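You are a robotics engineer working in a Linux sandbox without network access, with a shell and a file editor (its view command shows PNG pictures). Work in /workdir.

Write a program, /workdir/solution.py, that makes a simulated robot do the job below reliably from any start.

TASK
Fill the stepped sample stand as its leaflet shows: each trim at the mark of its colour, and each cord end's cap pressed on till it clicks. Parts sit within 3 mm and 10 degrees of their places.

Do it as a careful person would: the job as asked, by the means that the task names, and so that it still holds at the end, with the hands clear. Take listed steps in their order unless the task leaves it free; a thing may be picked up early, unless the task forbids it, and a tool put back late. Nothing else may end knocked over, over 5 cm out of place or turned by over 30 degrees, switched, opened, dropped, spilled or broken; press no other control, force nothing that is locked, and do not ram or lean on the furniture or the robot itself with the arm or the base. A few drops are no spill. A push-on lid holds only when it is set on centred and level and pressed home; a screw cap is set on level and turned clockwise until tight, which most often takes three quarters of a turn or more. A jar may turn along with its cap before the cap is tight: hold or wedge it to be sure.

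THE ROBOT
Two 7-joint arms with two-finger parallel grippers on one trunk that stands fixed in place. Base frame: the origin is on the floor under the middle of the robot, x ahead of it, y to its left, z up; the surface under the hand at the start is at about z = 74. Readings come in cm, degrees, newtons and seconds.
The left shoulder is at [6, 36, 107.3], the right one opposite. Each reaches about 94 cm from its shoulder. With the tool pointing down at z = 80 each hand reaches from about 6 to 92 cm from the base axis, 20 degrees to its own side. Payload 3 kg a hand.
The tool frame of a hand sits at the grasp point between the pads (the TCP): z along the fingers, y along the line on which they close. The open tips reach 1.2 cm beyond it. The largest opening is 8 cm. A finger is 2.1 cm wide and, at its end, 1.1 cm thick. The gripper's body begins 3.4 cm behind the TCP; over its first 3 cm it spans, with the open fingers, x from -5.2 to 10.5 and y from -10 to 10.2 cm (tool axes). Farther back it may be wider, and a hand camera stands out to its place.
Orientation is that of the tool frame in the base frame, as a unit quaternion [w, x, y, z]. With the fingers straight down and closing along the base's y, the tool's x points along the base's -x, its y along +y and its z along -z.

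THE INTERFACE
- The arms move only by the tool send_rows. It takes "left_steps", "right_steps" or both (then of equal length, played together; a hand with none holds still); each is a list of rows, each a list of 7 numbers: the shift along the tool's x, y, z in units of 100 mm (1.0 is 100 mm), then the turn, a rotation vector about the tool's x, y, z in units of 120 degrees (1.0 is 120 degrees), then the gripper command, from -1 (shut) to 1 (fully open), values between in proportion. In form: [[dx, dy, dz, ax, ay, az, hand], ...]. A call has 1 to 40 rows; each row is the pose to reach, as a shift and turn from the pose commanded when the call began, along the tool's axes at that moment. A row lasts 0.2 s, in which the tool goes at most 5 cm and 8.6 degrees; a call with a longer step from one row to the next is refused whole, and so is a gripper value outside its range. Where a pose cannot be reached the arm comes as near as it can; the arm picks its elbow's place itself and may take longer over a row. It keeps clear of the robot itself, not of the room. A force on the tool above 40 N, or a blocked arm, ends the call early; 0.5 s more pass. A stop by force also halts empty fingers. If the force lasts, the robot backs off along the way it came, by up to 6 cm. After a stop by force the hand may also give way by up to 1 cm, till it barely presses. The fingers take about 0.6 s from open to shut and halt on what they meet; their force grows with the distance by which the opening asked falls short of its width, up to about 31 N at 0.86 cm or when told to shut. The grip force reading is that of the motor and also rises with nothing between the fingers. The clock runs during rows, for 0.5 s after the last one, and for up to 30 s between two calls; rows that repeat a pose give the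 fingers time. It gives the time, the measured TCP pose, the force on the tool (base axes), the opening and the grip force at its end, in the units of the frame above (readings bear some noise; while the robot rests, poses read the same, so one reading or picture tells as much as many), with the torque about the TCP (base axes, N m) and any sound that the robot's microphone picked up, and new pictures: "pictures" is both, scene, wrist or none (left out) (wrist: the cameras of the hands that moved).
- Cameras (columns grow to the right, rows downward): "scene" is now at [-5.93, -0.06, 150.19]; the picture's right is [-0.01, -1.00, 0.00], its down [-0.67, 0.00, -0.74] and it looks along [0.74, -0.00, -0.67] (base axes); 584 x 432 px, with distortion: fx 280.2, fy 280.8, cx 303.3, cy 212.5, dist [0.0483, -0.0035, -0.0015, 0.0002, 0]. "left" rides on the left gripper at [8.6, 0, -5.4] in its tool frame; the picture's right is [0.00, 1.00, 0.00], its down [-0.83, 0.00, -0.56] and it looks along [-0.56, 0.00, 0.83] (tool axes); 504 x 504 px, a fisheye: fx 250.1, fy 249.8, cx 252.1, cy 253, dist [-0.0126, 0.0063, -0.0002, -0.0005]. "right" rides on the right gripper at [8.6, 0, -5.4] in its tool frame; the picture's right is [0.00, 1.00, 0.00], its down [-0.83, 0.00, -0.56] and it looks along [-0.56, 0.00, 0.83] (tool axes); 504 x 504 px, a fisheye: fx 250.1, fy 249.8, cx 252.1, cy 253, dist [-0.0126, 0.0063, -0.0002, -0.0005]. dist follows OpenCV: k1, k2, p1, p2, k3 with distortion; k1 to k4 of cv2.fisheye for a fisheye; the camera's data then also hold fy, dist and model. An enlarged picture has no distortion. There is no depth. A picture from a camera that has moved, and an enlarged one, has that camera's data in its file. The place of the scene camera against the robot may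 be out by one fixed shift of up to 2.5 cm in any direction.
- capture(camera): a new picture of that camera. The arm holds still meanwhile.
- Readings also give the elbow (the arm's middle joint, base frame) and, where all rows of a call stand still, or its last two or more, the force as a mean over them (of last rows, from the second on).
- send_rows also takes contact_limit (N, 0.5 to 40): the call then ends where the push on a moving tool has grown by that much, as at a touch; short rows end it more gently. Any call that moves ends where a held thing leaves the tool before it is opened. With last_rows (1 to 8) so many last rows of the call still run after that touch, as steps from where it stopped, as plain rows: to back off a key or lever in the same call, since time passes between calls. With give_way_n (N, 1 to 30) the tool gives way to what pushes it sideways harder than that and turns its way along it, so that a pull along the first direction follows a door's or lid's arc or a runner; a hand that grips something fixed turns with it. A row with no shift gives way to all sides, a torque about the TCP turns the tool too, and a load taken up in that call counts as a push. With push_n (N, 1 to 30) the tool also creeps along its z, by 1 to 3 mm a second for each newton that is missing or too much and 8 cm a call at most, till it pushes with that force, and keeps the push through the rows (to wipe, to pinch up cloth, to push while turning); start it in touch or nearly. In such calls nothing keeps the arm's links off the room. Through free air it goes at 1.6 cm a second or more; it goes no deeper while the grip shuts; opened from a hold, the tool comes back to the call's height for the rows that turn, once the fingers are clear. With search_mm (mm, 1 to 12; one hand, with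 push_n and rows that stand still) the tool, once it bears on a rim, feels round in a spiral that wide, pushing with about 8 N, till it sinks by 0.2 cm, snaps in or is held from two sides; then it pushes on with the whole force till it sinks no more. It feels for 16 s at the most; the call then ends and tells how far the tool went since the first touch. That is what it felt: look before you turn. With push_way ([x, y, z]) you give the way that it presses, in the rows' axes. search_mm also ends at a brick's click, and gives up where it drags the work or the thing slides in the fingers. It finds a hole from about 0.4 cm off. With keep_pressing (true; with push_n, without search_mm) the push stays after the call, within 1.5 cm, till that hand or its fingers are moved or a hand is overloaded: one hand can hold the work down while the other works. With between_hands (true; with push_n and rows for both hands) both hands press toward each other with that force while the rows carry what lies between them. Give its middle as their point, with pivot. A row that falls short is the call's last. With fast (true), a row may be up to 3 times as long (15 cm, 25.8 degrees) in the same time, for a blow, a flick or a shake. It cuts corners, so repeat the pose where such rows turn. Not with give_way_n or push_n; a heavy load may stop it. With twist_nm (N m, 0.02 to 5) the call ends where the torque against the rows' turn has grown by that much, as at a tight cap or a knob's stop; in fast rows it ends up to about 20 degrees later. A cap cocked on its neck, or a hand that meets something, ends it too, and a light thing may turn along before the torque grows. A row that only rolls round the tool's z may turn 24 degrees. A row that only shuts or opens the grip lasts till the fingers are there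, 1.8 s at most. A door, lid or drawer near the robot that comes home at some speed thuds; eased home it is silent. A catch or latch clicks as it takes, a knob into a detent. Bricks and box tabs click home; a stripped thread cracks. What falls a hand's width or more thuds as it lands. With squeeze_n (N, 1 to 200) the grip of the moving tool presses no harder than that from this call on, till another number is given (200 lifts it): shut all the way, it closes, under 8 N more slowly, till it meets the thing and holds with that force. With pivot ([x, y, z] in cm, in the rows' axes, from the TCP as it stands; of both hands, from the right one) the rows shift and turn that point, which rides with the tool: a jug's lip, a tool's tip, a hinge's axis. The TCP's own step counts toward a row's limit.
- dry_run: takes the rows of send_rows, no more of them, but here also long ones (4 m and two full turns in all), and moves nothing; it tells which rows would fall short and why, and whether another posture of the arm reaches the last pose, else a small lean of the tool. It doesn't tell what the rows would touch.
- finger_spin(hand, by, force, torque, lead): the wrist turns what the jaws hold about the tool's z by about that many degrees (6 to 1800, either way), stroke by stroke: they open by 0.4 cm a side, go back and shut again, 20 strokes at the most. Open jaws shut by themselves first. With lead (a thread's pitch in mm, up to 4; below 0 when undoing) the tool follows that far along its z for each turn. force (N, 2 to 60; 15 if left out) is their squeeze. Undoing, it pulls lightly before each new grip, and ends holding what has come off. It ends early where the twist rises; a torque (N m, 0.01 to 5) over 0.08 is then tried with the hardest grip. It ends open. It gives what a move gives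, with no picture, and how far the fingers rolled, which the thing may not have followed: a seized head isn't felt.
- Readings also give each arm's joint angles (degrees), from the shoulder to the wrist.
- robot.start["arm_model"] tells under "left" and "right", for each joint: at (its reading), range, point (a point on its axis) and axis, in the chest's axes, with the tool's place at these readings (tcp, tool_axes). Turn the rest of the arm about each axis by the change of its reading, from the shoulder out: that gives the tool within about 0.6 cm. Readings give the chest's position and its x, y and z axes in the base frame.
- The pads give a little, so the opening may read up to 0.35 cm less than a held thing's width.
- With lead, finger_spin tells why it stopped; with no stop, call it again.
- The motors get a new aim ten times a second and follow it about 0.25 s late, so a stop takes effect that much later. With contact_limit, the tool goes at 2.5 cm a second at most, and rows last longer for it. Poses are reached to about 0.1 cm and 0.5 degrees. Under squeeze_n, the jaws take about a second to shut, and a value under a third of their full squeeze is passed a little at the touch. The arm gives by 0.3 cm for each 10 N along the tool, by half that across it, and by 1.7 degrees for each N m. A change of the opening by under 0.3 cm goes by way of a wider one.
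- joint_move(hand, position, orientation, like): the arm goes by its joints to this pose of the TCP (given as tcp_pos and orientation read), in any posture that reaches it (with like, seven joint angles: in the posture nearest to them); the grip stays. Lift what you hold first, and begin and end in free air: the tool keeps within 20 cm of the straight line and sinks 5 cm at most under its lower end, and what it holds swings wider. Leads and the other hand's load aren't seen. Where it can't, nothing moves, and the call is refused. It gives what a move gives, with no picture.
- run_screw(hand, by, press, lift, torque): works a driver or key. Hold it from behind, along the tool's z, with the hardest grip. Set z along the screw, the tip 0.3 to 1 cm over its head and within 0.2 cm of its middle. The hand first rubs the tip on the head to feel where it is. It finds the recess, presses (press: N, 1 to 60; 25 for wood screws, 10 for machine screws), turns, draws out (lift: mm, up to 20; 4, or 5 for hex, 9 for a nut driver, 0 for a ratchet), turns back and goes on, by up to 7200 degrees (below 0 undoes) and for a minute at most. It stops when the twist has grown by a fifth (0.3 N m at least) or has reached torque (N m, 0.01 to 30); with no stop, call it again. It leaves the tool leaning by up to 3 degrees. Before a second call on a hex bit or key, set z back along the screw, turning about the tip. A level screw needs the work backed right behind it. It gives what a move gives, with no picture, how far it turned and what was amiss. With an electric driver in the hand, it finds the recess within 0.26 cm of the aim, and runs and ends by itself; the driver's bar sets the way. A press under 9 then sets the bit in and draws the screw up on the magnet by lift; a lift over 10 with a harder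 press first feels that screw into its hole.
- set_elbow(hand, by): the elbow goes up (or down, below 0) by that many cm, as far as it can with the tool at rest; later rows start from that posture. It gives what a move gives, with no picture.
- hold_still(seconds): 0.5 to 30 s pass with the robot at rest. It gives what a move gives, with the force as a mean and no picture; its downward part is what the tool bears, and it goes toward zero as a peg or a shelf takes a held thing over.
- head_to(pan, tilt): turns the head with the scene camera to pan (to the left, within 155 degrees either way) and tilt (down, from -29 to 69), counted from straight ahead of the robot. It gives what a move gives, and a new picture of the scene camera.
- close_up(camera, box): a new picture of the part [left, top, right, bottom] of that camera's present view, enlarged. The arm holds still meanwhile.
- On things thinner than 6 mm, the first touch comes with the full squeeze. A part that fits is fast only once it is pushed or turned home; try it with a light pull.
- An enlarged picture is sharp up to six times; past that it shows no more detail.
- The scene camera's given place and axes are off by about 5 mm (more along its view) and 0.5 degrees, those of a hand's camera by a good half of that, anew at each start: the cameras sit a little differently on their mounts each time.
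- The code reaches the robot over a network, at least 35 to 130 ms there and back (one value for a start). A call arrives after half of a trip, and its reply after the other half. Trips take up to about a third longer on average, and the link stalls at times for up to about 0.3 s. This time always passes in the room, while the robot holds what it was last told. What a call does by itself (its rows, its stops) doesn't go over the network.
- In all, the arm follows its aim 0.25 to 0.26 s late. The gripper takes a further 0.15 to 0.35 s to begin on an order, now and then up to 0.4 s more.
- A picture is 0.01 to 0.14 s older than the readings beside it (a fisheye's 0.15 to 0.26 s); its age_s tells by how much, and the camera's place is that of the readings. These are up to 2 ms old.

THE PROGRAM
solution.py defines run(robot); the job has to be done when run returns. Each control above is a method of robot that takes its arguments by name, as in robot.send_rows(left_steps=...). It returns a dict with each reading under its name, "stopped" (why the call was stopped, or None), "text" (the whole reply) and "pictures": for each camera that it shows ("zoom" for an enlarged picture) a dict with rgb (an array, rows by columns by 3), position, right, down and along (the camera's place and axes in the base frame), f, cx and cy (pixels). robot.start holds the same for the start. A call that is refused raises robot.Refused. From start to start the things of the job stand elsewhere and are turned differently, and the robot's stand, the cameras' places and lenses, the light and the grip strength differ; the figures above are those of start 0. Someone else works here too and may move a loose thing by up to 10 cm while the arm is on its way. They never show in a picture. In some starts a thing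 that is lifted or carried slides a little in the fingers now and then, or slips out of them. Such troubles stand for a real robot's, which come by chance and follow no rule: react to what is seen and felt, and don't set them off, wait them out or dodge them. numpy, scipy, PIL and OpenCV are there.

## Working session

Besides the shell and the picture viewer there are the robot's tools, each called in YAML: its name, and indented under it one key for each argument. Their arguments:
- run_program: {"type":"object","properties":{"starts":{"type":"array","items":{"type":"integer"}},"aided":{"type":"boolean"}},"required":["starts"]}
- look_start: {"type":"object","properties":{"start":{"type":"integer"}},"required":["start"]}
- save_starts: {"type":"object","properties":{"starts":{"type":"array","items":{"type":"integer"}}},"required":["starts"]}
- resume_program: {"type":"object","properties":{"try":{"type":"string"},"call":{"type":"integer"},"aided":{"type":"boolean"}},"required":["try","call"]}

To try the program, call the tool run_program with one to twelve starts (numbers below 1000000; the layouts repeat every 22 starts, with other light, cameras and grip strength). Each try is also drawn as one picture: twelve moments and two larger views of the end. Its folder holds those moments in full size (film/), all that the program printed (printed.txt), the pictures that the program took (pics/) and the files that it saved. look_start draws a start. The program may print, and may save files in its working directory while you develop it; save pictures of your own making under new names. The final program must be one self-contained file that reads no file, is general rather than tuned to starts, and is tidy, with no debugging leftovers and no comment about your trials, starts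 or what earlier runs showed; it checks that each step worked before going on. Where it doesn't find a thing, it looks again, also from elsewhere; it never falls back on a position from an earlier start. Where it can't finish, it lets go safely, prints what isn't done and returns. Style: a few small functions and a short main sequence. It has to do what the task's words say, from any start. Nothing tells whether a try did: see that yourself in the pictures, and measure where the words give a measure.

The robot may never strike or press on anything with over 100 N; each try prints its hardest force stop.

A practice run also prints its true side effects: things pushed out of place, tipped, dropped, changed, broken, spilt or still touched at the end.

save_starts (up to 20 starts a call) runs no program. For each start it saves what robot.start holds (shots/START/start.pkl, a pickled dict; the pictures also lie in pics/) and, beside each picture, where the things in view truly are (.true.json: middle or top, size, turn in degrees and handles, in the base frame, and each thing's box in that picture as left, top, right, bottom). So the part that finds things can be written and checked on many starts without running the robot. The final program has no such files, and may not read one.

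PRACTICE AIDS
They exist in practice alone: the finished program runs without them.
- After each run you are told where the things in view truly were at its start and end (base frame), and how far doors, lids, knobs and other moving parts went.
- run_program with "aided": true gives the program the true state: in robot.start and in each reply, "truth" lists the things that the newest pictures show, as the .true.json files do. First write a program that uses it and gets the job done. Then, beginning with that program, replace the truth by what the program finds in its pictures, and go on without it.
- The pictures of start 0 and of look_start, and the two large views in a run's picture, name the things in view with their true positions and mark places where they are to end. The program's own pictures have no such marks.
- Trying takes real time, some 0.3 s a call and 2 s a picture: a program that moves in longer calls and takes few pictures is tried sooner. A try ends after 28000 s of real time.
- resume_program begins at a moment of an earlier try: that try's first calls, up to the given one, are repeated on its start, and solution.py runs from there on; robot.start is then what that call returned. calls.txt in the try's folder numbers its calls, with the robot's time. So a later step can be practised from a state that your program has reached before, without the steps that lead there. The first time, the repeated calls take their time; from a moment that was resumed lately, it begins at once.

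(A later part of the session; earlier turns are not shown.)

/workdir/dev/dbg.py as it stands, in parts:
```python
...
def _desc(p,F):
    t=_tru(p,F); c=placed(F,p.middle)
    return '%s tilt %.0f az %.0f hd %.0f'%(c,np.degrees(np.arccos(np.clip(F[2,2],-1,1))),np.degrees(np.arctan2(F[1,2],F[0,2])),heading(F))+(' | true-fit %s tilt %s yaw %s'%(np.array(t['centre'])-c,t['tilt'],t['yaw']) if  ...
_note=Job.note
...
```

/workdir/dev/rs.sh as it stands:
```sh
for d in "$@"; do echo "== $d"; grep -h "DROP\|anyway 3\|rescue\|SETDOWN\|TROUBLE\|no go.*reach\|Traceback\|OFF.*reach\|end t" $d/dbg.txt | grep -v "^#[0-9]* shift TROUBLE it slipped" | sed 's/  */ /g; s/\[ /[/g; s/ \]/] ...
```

```bash
cd /workdir; W=135 sh dev/rs.sh runs/022_start5 runs/022_start7 | sed 's/true-fit/tf/; s/anyway 3 //' | head -60
```

```text
== runs/022_start5
#54 DROP black D-ring 3.8 [-1.62 -0.88]
#71 no go left [62.07 28.55 85.7] [56.26 40.59 86.] turn 0 [34 28 -26 143 -5 -28 -158] left hand would fall short: row 2, 3 (row 2: joi
#74 no go left [56.22 40.6 95.02] [56.26 40.59 86.] turn 0 [0 3 -13 156 -23 -20 -166] left hand would fall short: row 3 (row 3: joint 6
#74 survey TROUBLE out of reach
#92 black D-ring 0.59 [79.84 8.36 75.88] tilt 166 az -17 hd -1 | tf [4.66 15.44 0.52] tilt 0 yaw -107.0 sunk 0.0
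#104 black D-ring 0.61 [85.45 8.31 77.47] tilt 164 az 6 hd 1 | tf [-0.95 15.49 -1.07] tilt 0 yaw -107.0 sunk 0.0
#113 no go left [62.1 28.01 86.04] [56.19 40.05 86.] turn 0 [23 26 -12 143 8 -27 -174] left hand would fall short: row 2, 3 (row 2: joi
#116 no go left [56.14 40.08 95.01] [56.19 40.05 86.] turn 0 [6 2 -17 156 -22 -20 -167] left hand would fall short: row 3 (row 3: joint
#116 survey TROUBLE out of reach
#131 no go left [63.24 28.72 86.01] [57.06 40.73 86.] turn 0 [30 28 -23 141 -3 -27 -162] left hand would fall short: row 2, 3 (row 2: j
#134 no go left [57. 40.74 95.03] [57.06 40.73 86.] turn 0 [0 4 -14 154 -29 -19 -162] left hand would fall short: row 3 (row 3: joint 6
#134 survey TROUBLE out of reach
#158 black D-ring 0.55 [85.46 4.96 77.38] tilt 168 az -5 hd -0 | tf [-0.96 18.84 -0.98] tilt 0 yaw -107.0 sunk 0.0
#170 black D-ring 0.55 [79.85 12.76 75.79] tilt 169 az 12 hd 1 | tf [4.65 11.04 0.61] tilt 0 yaw -107.0 sunk 0.0
#188 black D-ring 0.58 [85.48 1.04 77.46] tilt 165 az 8 hd 1 | tf [-0.98 22.76 -1.06] tilt 0 yaw -107.0 sunk 0.0
#200 black D-ring 0.45 [74.37 2.07 73.87] tilt 160 az 8 hd 1 | tf [10.13 21.73 2.53] tilt 0 yaw -107.0 sunk 0.0
#209 no go left [45.13 9.59 85.39] [38.95 21.45 86.] turn 0 [113 46 -74 155 -33 -22 -89] left hand would fall short: row 2, 3 (row 2: j
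#215 black D-ring 0.09 [51.49 9.03 73.34] tilt 89 az 91 hd -86 | tf [15.51 19.57 1.66] tilt 126 yaw -107.0 sunk 0.0
#235 black D-ring 0.52 [85.69 -1.88 77.09] tilt 167 az 15 hd 1 | tf [-1.19 25.68 -0.69] tilt 0 yaw -107.0 sunk 0.0
#253 black D-ring 0.58 [85.62 -4.9 77.29] tilt 165 az 7 hd 0 | tf [-1.12 28.7 -0.89] tilt 0 yaw -107.0 sunk 0.0
#265 black D-ring 0.59 [79.98 -4.57 75.71] tilt 167 az 18 hd 1 | tf [4.52 28.37 0.69] tilt 0 yaw -107.0 sunk 0.0
#277 black D-ring 0.09 [51.73 -3.08 75.04] tilt 0 az 0 hd -34 | tf [15.27 31.68 -0.04] tilt 126 yaw -107.0 sunk 0.0
#307 black D-ring 0.47 [85.84 -11.28 76.96] tilt 18 az -176 hd 1 | tf [-1.34 35.08 -0.56] tilt 0 yaw -107.0 sunk 0.0
#308 no go right [71.49 -1.91 86.28] [77. -33. 91.] turn 5 [53 66 -42 55 -159 -33 30] right hand would fall short: row 1 (row 1: joint 
#309 OFF right [-0.08 -0.13 -8.27] [0.18 -0.12 0.19] [53 66 -42 55 -159 -33 30] ['right hand out of reach, approached as far as the arm
#309 unwind TROUBLE the arm cannot rise
#309 survey TROUBLE the arm cannot rise
#310 no go right [71.48 -1.81 86.73] [61. -50. 91.] turn 5 [53 66 -42 55 -159 -33 30] right hand would fall short: row 1 (row 1: joint 
#311 OFF right [-0.12 -0.1 -7.21] [0. 0.51 -0.] [54 64 -42 57 -159 -33 30] ['right hand out of reach, approached as far as the arm can:
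#311 unwind TROUBLE the arm cannot rise
#311 survey TROUBLE the arm cannot rise
#312 no go right [71.36 -1.91 87.79] [62. -44. 96.] turn 20 [54 64 -42 57 -159 -33 30] right hand would fall short: row 1, 2, 3 (row 1:
#313 OFF right [-0. 0.01 -6.88] [-0. -0. 0.] [54 64 -42 57 -159 -33 30] ['right hand out of reach, approached as far as the arm can: ro
#313 unwind TROUBLE the arm cannot rise
#313 survey TROUBLE the arm cannot rise
#314 no go right [71.36 -1.9 88.12] [62. -44. 96.] turn 20 [54 64 -42 57 -159 -33 30] right hand would fall short: row 1, 2, 3 (row 1: 
#315 OFF right [0.01 -0. -6.47] [-0. -0. 0.] [54 64 -43 57 -159 -33 29] ['right hand out of reach, approached as far as the arm can: ro
#315 unwind TROUBLE the arm cannot rise
#315 survey TROUBLE the arm cannot rise
#316 no go right [71.37 -1.9 88.53] [62. -44. 96.] turn 20 [54 64 -43 57 -159 -33 29] right hand would fall short: row 1, 2, 3 (row 1: 
#317 OFF right [-0.04 -0.11 -6.08] [-0. -0. 0.] [54 63 -43 57 -159 -33 29] ['right hand out of reach, approached as far as the arm can:
#317 unwind TROUBLE the arm cannot rise
#317 survey TROUBLE the arm cannot rise
#318 no go right [71.33 -2.01 88.92] [62. -44. 96.] turn 20 [54 63 -43 57 -159 -33 29] right hand would fall short: row 1, 2, 3 (row 1:
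#319 OFF right [-0.25 -0.03 -5.02] [0.66 -0. -0.12] [54 61 -42 60 -159 -33 28] ['right hand out of reach, approached as far as the arm 
#319 unwind TROUBLE the arm cannot rise
#319 survey TROUBLE the arm cannot rise
#320 no go right [71.08 -2.04 89.98] [62. -44. 96.] turn 20 [54 61 -42 60 -159 -33 28] right hand would fall short: row 2, 3 (row 2: jo
#321 OFF right [-0. 0.02 -4.68] [0.11 0.47 0.04] [55 60 -43 60 -159 -32 28] ['right hand out of reach, approached as far as the arm can
#321 unwind TROUBLE the arm cannot rise
#321 survey TROUBLE the arm cannot rise
#322 no go right [71.08 -2.02 90.32] [62. -44. 96.] turn 21 [55 60 -43 60 -159 -32 28] right hand would fall short: row 2, 3 (row 2: jo
#323 OFF right [-0.01 -0.02 -4.42] [-0. -0. 0.] [55 60 -43 60 -159 -32 28] ['right hand out of reach, approached as far as the arm can:
#323 unwind TROUBLE the arm cannot rise
#323 survey TROUBLE the arm cannot rise
#324 no go right [71.07 -2.04 90.58] [80. -13. 91.] turn 6 [55 60 -43 60 -159 -32 28] right hand would fall short: row 2, 3 (row 2: joi
#325 OFF right [0.02 -0.07 -4.07] [-0. -0. 0.] [55 60 -43 61 -159 -33 28] ['right hand out of reach, approached as far as the arm can: 
#325 unwind TROUBLE the arm cannot rise
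#325 survey TROUBLE the arm cannot rise
```

```bash
cd /workdir && wc -l dev/*.py && sed -n 1,470p dev/sol.py
```

```text
    89 dev/base.py
   115 dev/dbg.py
     7 dev/ed.py
    35 dev/exp1.py
    13 dev/exp2.py
    25 dev/exp3.py
    35 dev/exp4.py
     9 dev/mont.py
    16 dev/offl.py
   209 dev/see.py
   930 dev/sol.py
   661 dev/sol_v1.py
   725 dev/sol_v2.py
    26 dev/summ.py
    17 dev/survey.py
    20 dev/tcross.py
    20 dev/tcross2.py
    16 dev/tcross3.py
    22 dev/tplan.py
  2990 total
"""Fills the stepped sample stand: D-rings, sliders, bells, caps and beads, each at the mark of its colour.

Lengths are in cm and angles in degrees. A pose is a 4 x 4 matrix. A part's own frame has its origin at
the foot, z up, and y along the width on which the fingers close.
"""
from contextlib import suppress

import cv2
import numpy as np
from numpy.linalg import inv, norm
from scipy import ndimage
from scipy.optimize import least_squares
from scipy.spatial.transform import Rotation

# The stand's frame: x forward, y left, z up, from the middle of its front row of marks.
MARKS = np.array([[11.7, y, 3.2] for y in (11.0, 4.6, -2.4, -10.0)] + [[6.2, y, 1.6] for y in (9.0, 0.6, -8.4)]
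                 + [[0.0, y, 0.0] for y in (12.2, 7.4, 2.6, -2.6, -7.4, -12.2)])
STEP_EDGES, STAND_HALF_WIDTH = (-0.85, 4.9, 10.45, 15.9), 14.5
TABLE_Z, STEP_HEIGHT, BOARD_HEIGHT = 74.0, 1.6, 0.9
# Least and greatest hue, and least saturation.
HUES = {"red": (-14, 9, 0.3), "orange": (10, 23, 0.45), "yellow": (36, 62, 0.38), "green": (90, 175, 0.2),
        "blue": (220, 243, 0.3), "purple": (247, 295, 0.24)}
WOOD = (22, 37, 0.22)
PIXELS = 24  # to the centimetre, in the crops that outlines are fitted to
HOVER, HIGH = 3.8, 95.0  # the hand's height over a grip, and the level at which it is free to swing round
LOOKOUTS = np.array([(72, 31), (72, -27), (68, 2), (68, 16), (68, -12), (83, 9), (83, -7), (86, 31), (86, -27),
                     (70, 50), (70, -44)])
TRIES = 8


class Trouble(Exception):
    """A step did not work out."""


# ---------------------------------------------------------------- geometry

def turn(*vector):
    return Rotation.from_rotvec(vector, degrees=True).as_matrix()


def rotvec(frame):
    return Rotation.from_matrix(frame[:3, :3]).as_rotvec(degrees=True)


def pose(position=(0, 0, 0), rotation=np.eye(3)):
    return np.block([[rotation, np.reshape(position, (3, 1))], [np.zeros(3), 1]])


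def spun(angle):
    return pose(rotation=turn(0, 0, angle))


def raised(frame, by):
    return pose((0, 0, by)) @ frame


def placed(frame, points):
    return points @ frame[:3, :3].T + frame[:3, 3]


def heading(frame):
    return np.degrees(np.arctan2(-frame[0, 1], frame[1, 1]))


def level(stand, points):
    """The height of the table, or of the stand's step, under the points."""
    x, y, _ = placed(inv(stand), points).T
    return stand[2, 3] + STEP_HEIGHT * (np.searchsorted(STEP_EDGES, x) % 4 * (abs(y) < STAND_HALF_WIDTH) - 1)


def tool(position, yaw=0, pitch=0):
    """A hand that points down, leaning forward by `pitch`, with its camera on the far side."""
    return pose(position, turn(0, 0, yaw) @ turn(0, -pitch, 0) @ np.diag([1, -1, -1]))


# ---------------------------------------------------------------- the parts

def bar(y0, y1, z0, z1):
    return [(y0, z0), (y1, z0), (y1, z1), (y0, z1)]


def block(low, high):
    return np.stack(np.meshgrid(*zip(low, high)), -1).reshape(1, 8, 3)


def slab(*outlines):
    """The convex pieces of a flat part, from their outlines (y, z)."""
    return np.array([[(x, y, z) for y, z in outline for x in (-0.25, 0.25)] for outline in outlines])


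def lathe(*profile):
    """The convex pieces of a round part, from its profile (radius, z)."""
    t = np.linspace(0, 2 * np.pi, 20, endpoint=False)
    hoops = [np.c_[r * np.cos(t), r * np.sin(t), z + 0 * t] for r, z in profile]
    return np.array([np.vstack(pair) for pair in zip(hoops, hoops[1:])])


def d_ring(width):
    a, b, t = width / 2, 0.275 + 0.425 * width, np.linspace(0, np.pi, 11)
    outer, inner = (np.c_[(a - d) * np.cos(t), 1 + (b - d) * np.sin(t)] for d in (0, 0.5))
    return slab(bar(-a, a, 0, 0.5), bar(-a, 0.5 - a, 0, 1), bar(a - 0.5, a, 0, 1),
                *([outer[k], outer[k + 1], inner[k + 1], inner[k]] for k in range(10)))


def slider(width):
    a = width / 2
    return slab(bar(-a, 0.5 - a, 0, 2.9), bar(a - 0.5, a, 0, 2.9), *(bar(-a, a, z, z + 0.5) for z in (0, 1.2, 2.4)))


class Part:
    """`seat` is its place from its mark, and `entry` how far it goes in there. The fingers stay `low` over its foot
    when it stands, and take it by its `waist` when it lies."""

    def __init__(self, kind, shape, mark, colours, seat, entry, low, waist):
        self.kind, self.shape, self.colour, self.home = kind, shape, colours[mark], pose(MARKS[mark] + seat)
        self.entry, self.low, self.waist = entry, low, waist
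        self.depth, self.width, self.height = np.ptp(shape, axis=(0, 1))
        self.flat, self.middle = self.depth < 1, np.array([0, 0, self.height / 2])
        self.pose, self.sunk, self.whereabouts = None, 0.0, LOOKOUTS[0 if self.flat else 2 if kind == "bead" else 1]
        self.on_stand = self.done = self.upset = self.fallen = False
        self.tries, self.bad_grips = 0, []

    def __str__(self):
        return f"{self.colour} {self.kind}"

    def showing(self):
        """The shape without what a collar hides of it."""
        return np.maximum(self.shape, [-np.inf, -np.inf, self.sunk])

    def alike(self, frame):
        """The poses in which it looks the same as in that one."""
        ends = [frame] + [frame @ pose(2 * self.middle, turn(0, 180, 0))] * (self.kind in ("slider", "bead"))
        return [end @ spun(angle) for end in ends for angle in np.arange(0, 360, 180 if self.flat else 7.5)]

    def holder(self):
        """Points on the collar or pin that it stands in."""
        x, y = (0.55, self.width / 2 + 0.35) if self.flat else (0.25, 0.25) if self.kind == "bead" else (1.1, 1.1)
        return np.stack(np.meshgrid((-x, 0, x), np.linspace(-y, y, 11), (0, self.entry)), -1).reshape(-1, 3)


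def list_parts(colours):
    """All the parts, in the order of the leaflet."""
    bell = lathe((0.8, 0), (0.8, 0.7), (1.1, 1.55), (1.1, 2.7))
    cap = lathe((0.8, 0), (0.8, 0.5), (1.08, 0.55), (1.08, 1.35), (0.9, 1.65), (0.4, 1.8))
    bead = lathe((0.8, 0), (1.15, 0.6), (1.15, 1.6), (0.8, 2.2))
    return ([Part("D-ring", d_ring(w), k, colours, (2, 0, 0), 0.7, 0.95, 1.0) for k, w in enumerate((3, 3.5, 4.2, 5))]
            + [Part("slider", slider(w), k, colours, (2, 0, 0), 0.7, 1.2, 2.2) for k, w in enumerate((3.5, 4.2, 5), 4)]
            + [Part("bell", bell, k, colours, (2.28, 0, 0), 0.8, 1.35, 2.1) for k in (7, 8, 9)]
            + [Part("cap", cap, k, colours, (2.28, 0, 2.2), 0.5, 1.0, 1.45) for k in (7, 8, 9)]
            + [Part("bead", bead, k, colours, (2.28, 0, 0), 1.65, 0.7, 1.5) for k in (10, 11, 12)])


# ---------------------------------------------------------------- pictures

class View:
    """A picture and its camera, corrected for the camera's seat on the hand and its colour cast."""

    def __init__(self, picture, mount=np.zeros(6), balance=1.0, fingers=None):
        axes = np.array([picture[k] for k in ("right", "down", "along")], float)
        self.picture, self.rgb, self.fingers = picture, np.float32(picture["rgb"] * balance), fingers
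        self.eye = np.array(picture["position"], float) + mount[:3] @ axes
        self.axes = turn(*mount[3:]) @ axes

    def project(self, points):
        c, q = self.picture, (points - self.eye) @ self.axes.T
        if c.get("model") == "fisheye":
            r = np.maximum(np.hypot(q[..., 0], q[..., 1]), 1e-9)
            t = np.arctan2(r, q[..., 2])
            scale = t * np.polyval([*c["dist"][3::-1], 1], t * t) / r
        else:
            scale = 1 / np.maximum(q[..., 2], 1e-3)
        return q[..., :2] * scale[..., None] * [c["f"], c.get("fy", c["f"])] + [c["cx"] - 0.5, c["cy"] - 0.5]

    def sample(self, points, image=None):
        image = self.rgb if image is None else image
        return cv2.remap(image, np.float32(self.project(points)), None, cv2.INTER_LINEAR)

    def crop(self, centre, radius):
        """An undistorted view of what lies within `radius` of a point."""
        distance, half = norm(centre - self.eye), int(radius * PIXELS)
        along = (centre - self.eye) / distance
        right = np.cross(self.axes[1], along)
        right /= norm(right)
        down, steps = np.cross(along, right), (np.arange(-half, half)[:, None] + 0.5) / PIXELS
        return View(dict(rgb=self.sample(centre + steps * right + steps[:, None] * down), position=self.eye,
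                         right=right, down=down, along=along, f=distance * PIXELS, cx=half, cy=half),
                    fingers=self.fingers)

    def silhouette(self, *shapes):
        """How much of each pixel the shapes cover."""
        height, width = self.rgb.shape[:2]
        mask = np.zeros((3 * height, 3 * width), np.uint8)
        for shape in shapes:
            for piece in np.int32(np.round(np.clip(self.project(shape), -2000, 2000) * 48 + 16)):
                cv2.fillConvexPoly(mask, cv2.convexHull(piece), 255, cv2.LINE_8, 4)
        return cv2.resize(mask, (width, height), interpolation=cv2.INTER_AREA) / np.float32(255)

    def likeness(self, colour):
        """How much each pixel looks like that colour, from 0 to 1."""
        rgb = cv2.GaussianBlur(self.rgb, (0, 0), 0.7)
        hue, saturation, value = cv2.split(cv2.cvtColor(rgb, cv2.COLOR_RGB2HSV))
        if colour == "black":
            (red, green, blue), usual = cv2.split(rgb), np.percentile(value, 60) + 1
            margins = [(0.72 - value / usual) / 0.15, (0.17 - (red - blue) / usual) / 0.06,
                       (0.14 - (blue - red) / (value + 5)) / 0.06, (0.3 - abs(2 * green - red - blue) / (value + 5)) / 0.1]
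        else:
            low, high, least = HUES.get(colour, WOOD)
            hue = (hue + 40) % 360 - 40
            margins = [(hue - low) / 4, (high - hue) / 4, (saturation - least) / 0.1]
        return np.float32(np.clip(0.5 + np.min(margins, 0), 0, 1))


def search_stand(view, guess, reach, swing):
    """The stand's pose near a guess at which its marks are most vivid against their sides."""
    vivid = np.ptp(view.rgb, axis=2) / (view.rgb.max(2) + 20)
    dx, dy = np.meshgrid(np.arange(-reach, reach, 0.25), np.arange(-reach, reach, 0.4))
    shifts, best = np.stack([dx, dy, 0 * dx], -1), (-np.inf, guess)
    for yaw in np.arange(-swing, swing + 0.1, 1.5):
        stand, score = guess @ spun(yaw), 0
        for mark in MARKS:
            middle, *sides = (view.sample(placed(stand, mark + [0, y, 0]) + shifts, vivid) for y in (0, -1.9, 1.9))
            score = score + middle - np.maximum(*sides)
        k = np.unravel_index(score.argmax(), score.shape)
        if score[k] > best[0]:
            best = (score[k], pose(shifts[k]) @ stand)
    return best[1]


def see_marks(view, stand):
    """The marks that show whole: number -> (pixel of the middle, colour, colour of the stand beside it)."""
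    x, y = np.meshgrid(np.linspace(-0.88, 0.88, 45), np.linspace(-1.8, 1.8, 91), indexing="ij")
    grid, found = np.stack([x, y, 0 * x], -1), {}
    for number, mark in enumerate(MARKS):
        points = placed(stand, mark + grid)
        patch = view.sample(points)
        ink, ground = np.median(patch[18:27, 35:56], (0, 1)), np.median(patch[:, [0, -1]], (0, 1))
        contrast = ink - ground
        labels = ndimage.label((patch - ground) @ contrast > contrast @ contrast / 2)[0]
        inside = labels == labels[22, 45]
        size = np.sqrt(12 * grid[inside].var(0))[:2]
        if norm(contrast) > 30 and (np.abs(size - (1.0, 2.14)) < (0.12, 0.17)).all():
            found[number] = (view.project(points[inside].mean(0)), ink, ground)
    return found


def mark_errors(view, stand, found):
    """By how many centimetres, across the view, the marks lie off their places."""
    points = placed(stand, MARKS[list(found)])
    scale = norm(points - view.eye, axis=1, keepdims=True) / view.picture["f"]
    return (view.project(points) - [mark[0] for mark in found.values()]) * scale


def name_colour(rgb):
    hue, saturation, _ = cv2.cvtColor(np.float32([[rgb]]), cv2.COLOR_RGB2HSV)[0, 0]
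    nearest = min(HUES, key=lambda name: abs((hue - np.mean(HUES[name][:2]) + 180) % 360 - 180))
    return nearest if saturation > 0.25 else "black"


def overlap(crops, pieces):
    """How well a shape covers its colour in the crops, from 0 to 1."""
    scores = []
    for view, seen, care in crops:
        mask = view.silhouette(pieces)
        near = cv2.dilate(mask, np.ones((PIXELS, PIXELS)))
        scores.append((mask * seen * care).sum() / ((np.maximum(mask, seen * near) * care).sum() + 50))
    return np.mean(scores)


def height_error(crops, pieces):
    """By how much the coloured patch lies higher than a shape, going by the parallax of their middles."""
    slopes, offsets = [], []
    for view, seen, care in crops:
        mask, middle = view.silhouette(pieces), pieces.mean((0, 1))
        patch = seen * cv2.dilate(mask, np.ones((PIXELS, PIXELS)))
        offsets += list(np.subtract(*(ndimage.center_of_mass(m * care + 1e-9)[::-1] for m in (patch, mask))))
        slopes += list((view.project(middle + np.eye(3)) - view.project(middle)).T)
    return np.linalg.lstsq(slopes, offsets, rcond=None)[0][2]


def fit(crops, shape, start, slack, blurs=(6, 3, 1.5)):
    """Moves a shape from `start` till its outline matches. `slack`: its likely shift and turn, on level axes."""
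    free, slack, steps = np.flatnonzero(slack), np.array(slack, float), np.array([0.025, 0.025, 0.025, 1, 1, 1])
    middle = pose(placed(start, shape.mean((0, 1)))) @ spun(heading(start))

    def frame(x):
        return middle @ pose(x[:3], turn(*x[3:])) @ inv(middle) @ start

    def errors(x, blur):
        pieces = placed(frame(x), shape)
        return np.concatenate([cv2.GaussianBlur((view.silhouette(pieces) - seen) * care, (0, 0), blur)[::2, ::2].ravel()
                               for view, seen, care in crops] + [x[free] / slack[free]])

    x = np.zeros(6)
    for blur in np.repeat(blurs, 3):
        slopes = np.array([errors(x + d, blur) - errors(x - d, blur) for d in np.diag(steps)[free] * blur]).T
        x[free] -= np.linalg.lstsq(slopes, errors(x, blur), rcond=None)[0] * steps[free] * blur * 2
    return frame(x), overlap(crops, placed(frame(x), shape))


def fit_fallen(crops, part, spot):
    """The pose of a part that may lie any way up, and how well that matches."""
    def guess(yaw, tilt):
        return pose(spot, turn(0, 0, yaw) @ turn(0, tilt, 0)) @ pose(-part.middle)

    starts = [max((guess(yaw, tilt) for yaw in range(0, 360, 15)), key=lambda g: overlap(crops, placed(g, part.shape)))
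              for tilt in range(0, 181, 30)]
    return max((fit(crops, part.shape, start, (1, 1, 1, 30, 30, 30), (8, 4, 2)) for start in starts), key=lambda f: f[1])


# ---------------------------------------------------------------- one arm

class Arm:
    """An arm with its hand camera. `stand` is where this arm's own readings put the stand."""

    def __init__(self, robot, side):
        self.robot, self.side, self.sign = robot, side, 1 if side == "left" else -1
        self.reply = robot.start
        self.aim, self.opening, self.heard = self.pose, 8.0, ""
        self.mount, self.balance, self.stand = np.zeros(6), np.ones(3), None

    @property
    def pose(self):
        w, x, y, z = self.reply[self.side + "_orientation"]
        return pose(self.reply[self.side + "_tcp_pos"], Rotation.from_quat([x, y, z, w]).as_matrix())

    @property
    def gap(self):
        return self.reply[self.side + "_finger_gap"]

    def move(self, *targets, step=4.0, opening=None, rest=1, **options):
        """Goes straight through the poses; tells whether it got to the last."""
        self.opening = self.opening if opening is None else opening
        path = [self.aim]
        for target, step in zip(targets, np.broadcast_to(step, len(targets))):
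            last, way = path[-1], inv(path[-1]) @ target
            count = int(max(norm(way[:3, 3]) / step, norm(rotvec(way)) / 8)) + 1
            path += [last @ pose(way[:3, 3] * k, turn(*rotvec(way) * k)) for k in np.arange(1, count + 1) / count]
        path, size = path[1:] + path[-1:] * rest, 40 if options else 22
        return all(self.send(path[first:first + size], options) for first in range(0, len(path), size))

    def rows(self, path):
        ways = [inv(self.aim) @ target for target in path]
        return {self.side + "_steps": [np.r_[way[:3, 3] / 10, rotvec(way) / 120, self.opening / 4 - 1].round(6).tolist()
                                       for way in ways]}

    def send(self, path, options):
        """Plays the poses as rows, and keeps track of the pose that the arm is left aiming at."""
        self.reply = self.robot.send_rows(**self.rows(path), **options)
        self.heard += "".join(line for line in self.reply["text"].splitlines() if line.startswith("heard"))
        error = inv(path[-1]) @ self.pose
        strayed = norm(error[:3, 3]) > 0.8 or norm(rotvec(error)) > 1.5
        self.aim = self.pose if strayed or options else path[-1]
        return not self.reply["stopped"]

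    def ease(self, target, limit):
        """Comes down on a pose gently. After such a move the reading tells well what the arm is aiming at."""
        return self.move(raised(target, 0.7), target, step=(0.35, 0.1), rest=0, contact_limit=limit)

    def touch_down(self, clear, most):
        """Goes down, slowly after the `clear` way, till it touches something; tells whether it did."""
        return not self.move(raised(self.aim, -clear), raised(self.aim, -most), step=(0.2, 0.08), rest=0, contact_limit=3)

    def grip(self, opening):
        self.move(self.aim, opening=opening, rest=2)

    def holds(self, part):
        return self.opening == 0 and self.gap > part.width - 0.6

    def unwind(self, target):
        """Rises and goes by the joints towards a pose, into a posture that leaves the wrist room to all sides."""
        x, y, _ = self.aim[:3, 3]
        self.move(pose((x, y, HIGH), self.aim[:3, :3]), pose((min(x, 72), y, HIGH), self.aim[:3, :3]))
        if self.pose[2, 3] < HIGH - 4:
            raise Trouble("the arm cannot rise")
        roll = (44 + self.sign * heading(target @ spun(180))) % 360 - 209
        with suppress(self.robot.Refused):
            self.reply = self.robot.joint_move(
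                hand=self.side, position=[min(float(target[0, 3]), 72), float(target[1, 3]), HIGH],
                orientation=np.roll(Rotation.from_matrix(target[:3, :3]).as_quat(), 1).tolist(),
                like=[0, 35, 0, 110, 0, 25, min(float(roll), 115)])
            self.aim = self.pose

    def go_over(self, target, height, options):
        """Goes up to that height, across and down to a pose, if the arm can as it stands; tells whether it did."""
        path = [raised(end, max(height - end[2, 3], 0)) for end in (self.aim, target)] + [target]
        if norm(rotvec(inv(self.aim) @ target)) > 75 or "every row is in reach" not in self.robot.dry_run(
                **self.rows(path))["text"]:
            return False
        for way in (path, [target], [target]):
            if not self.move(*way, **options):
                raise Trouble(self.reply["stopped"])
            miss = norm(self.aim[:3, 3] - target[:3, 3])
            if not 0.4 < miss < 2.5:
                break
        return miss <= 0.4

    def travel(self, target, height, **options):
        """Goes to a pose, keeping the TCP at that height or over it on the way."""
        if not self.go_over(target, height, options):
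            self.unwind(target)
            if not self.go_over(target, HIGH, options):
                raise Trouble("out of reach")

    def park(self):
        self.travel(tool((62, 44 * self.sign, 96), 0, 20), 90)

    def view(self, picture):
        a = self.gap / 2
        fingers = np.vstack([block((-1.2, side * (a - 0.1), -1), (1.2, side * (a + 1.5), 1.35)) for side in (-1, 1)])
        return View(picture, self.mount, self.balance, placed(self.pose, fingers))

    def look(self):
        return self.view(self.robot.capture(camera=self.side)["pictures"][self.side])

    def zoom(self, view, centre, radius):
        """An enlarged picture of that part of the present view."""
        half = view.picture["f"] * radius / norm(centre - view.eye)
        middle = np.clip(view.project(centre), half, np.array(view.rgb.shape[1::-1]) - half)
        reply = self.robot.close_up(camera=self.side, box=[int(v) for v in (*middle - half, *middle + half)])
        return self.view(reply["pictures"]["zoom"])

    def spare_reach(self, frames):
        """By how much the arm could stretch further at these poses."""
        offset = frames[..., :3, 3] - (6, 36 * self.sign, 107.3)
        along = (offset * frames[..., :3, 2]).sum(-1)
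        return 71.9 - np.hypot(along - 20.7, np.sqrt((offset ** 2).sum(-1) - along ** 2) - 8.8)

    def find_stand(self):
        for x, y in ((75, 9), (68, 2), (76, 18), (60, 12)):
            self.travel(tool((x, y * self.sign, 92)) @ spun(180), HIGH)
            view = self.look()
            stand = search_stand(view, pose((x, 0, TABLE_Z + STEP_HEIGHT)), 14, 21)
            if len(see_marks(view, stand)) >= 5:
                return view, stand
        raise Trouble("the stand is not to be seen")

    def calibrate(self):
        """Finds the stand, and the camera's seat and cast, from views on both sides of a half turn of the wrist."""
        view, stand = self.find_stand()
        pictures, side = [view.picture], self.sign
        for x, y, z, yaw, pitch, roll in ((-1, 3, 12, -30, 5, 180), (-9, 12, 17, 0, 0, 90), (0, 7, 13, 0, 15, 0),
                                          (2, 1, 12, -35, 30, 0), (3, 3, 11, 5, 55, 0)):
            self.move(stand @ tool((x, y * side, z), yaw * side, pitch) @ spun(-roll * side), rest=2)
            pictures.append(self.look().picture)

        def errors(x):
            marks = [mark_errors(View(p, x[:6]), stand @ pose(x[6:9], turn(0, 0, x[9])), found) for p, found in seen]
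            return np.r_[np.vstack(marks).ravel(), x[:6] * 0.15, x[8] * 0.5]

        x, self.stand = np.zeros(10), None
        for _ in range(3):
            views = [View(picture, self.mount) for picture in pictures]
            seen = [(v.picture, see_marks(v, search_stand(v, stand, 2.5, 1.5) if self.stand is None else self.stand))
                    for v in views]
            seen = [(picture, found) for picture, found in seen if len(found) >= 3]
            if len(seen) < 3:
                raise Trouble("too few marks show")
            x = least_squares(errors, x, loss="soft_l1", f_scale=0.05).x
            self.mount, self.stand = x[:6], stand @ pose(x[6:9], turn(0, 0, x[9]))
        white = np.median([mark[2] for _, found in seen for mark in found.values()], 0)
        self.balance = white.mean() / white
        return [(number, mark[1] * self.balance) for _, found in seen for number, mark in found.items()]

    def see_stand(self, view, spot):
        """The stand's pose as this very view has it, going most by the marks near a spot; None if it does not show."""
        for reach, swing, least in ((0, 0, 4), (1.5, 3, 4), (13, 30, 5), (0, 0, 3)):
            stand = search_stand(view, self.stand, reach, swing) if reach else self.stand
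            found = see_marks(view, stand)
            if len(found) >= least:
                break
```

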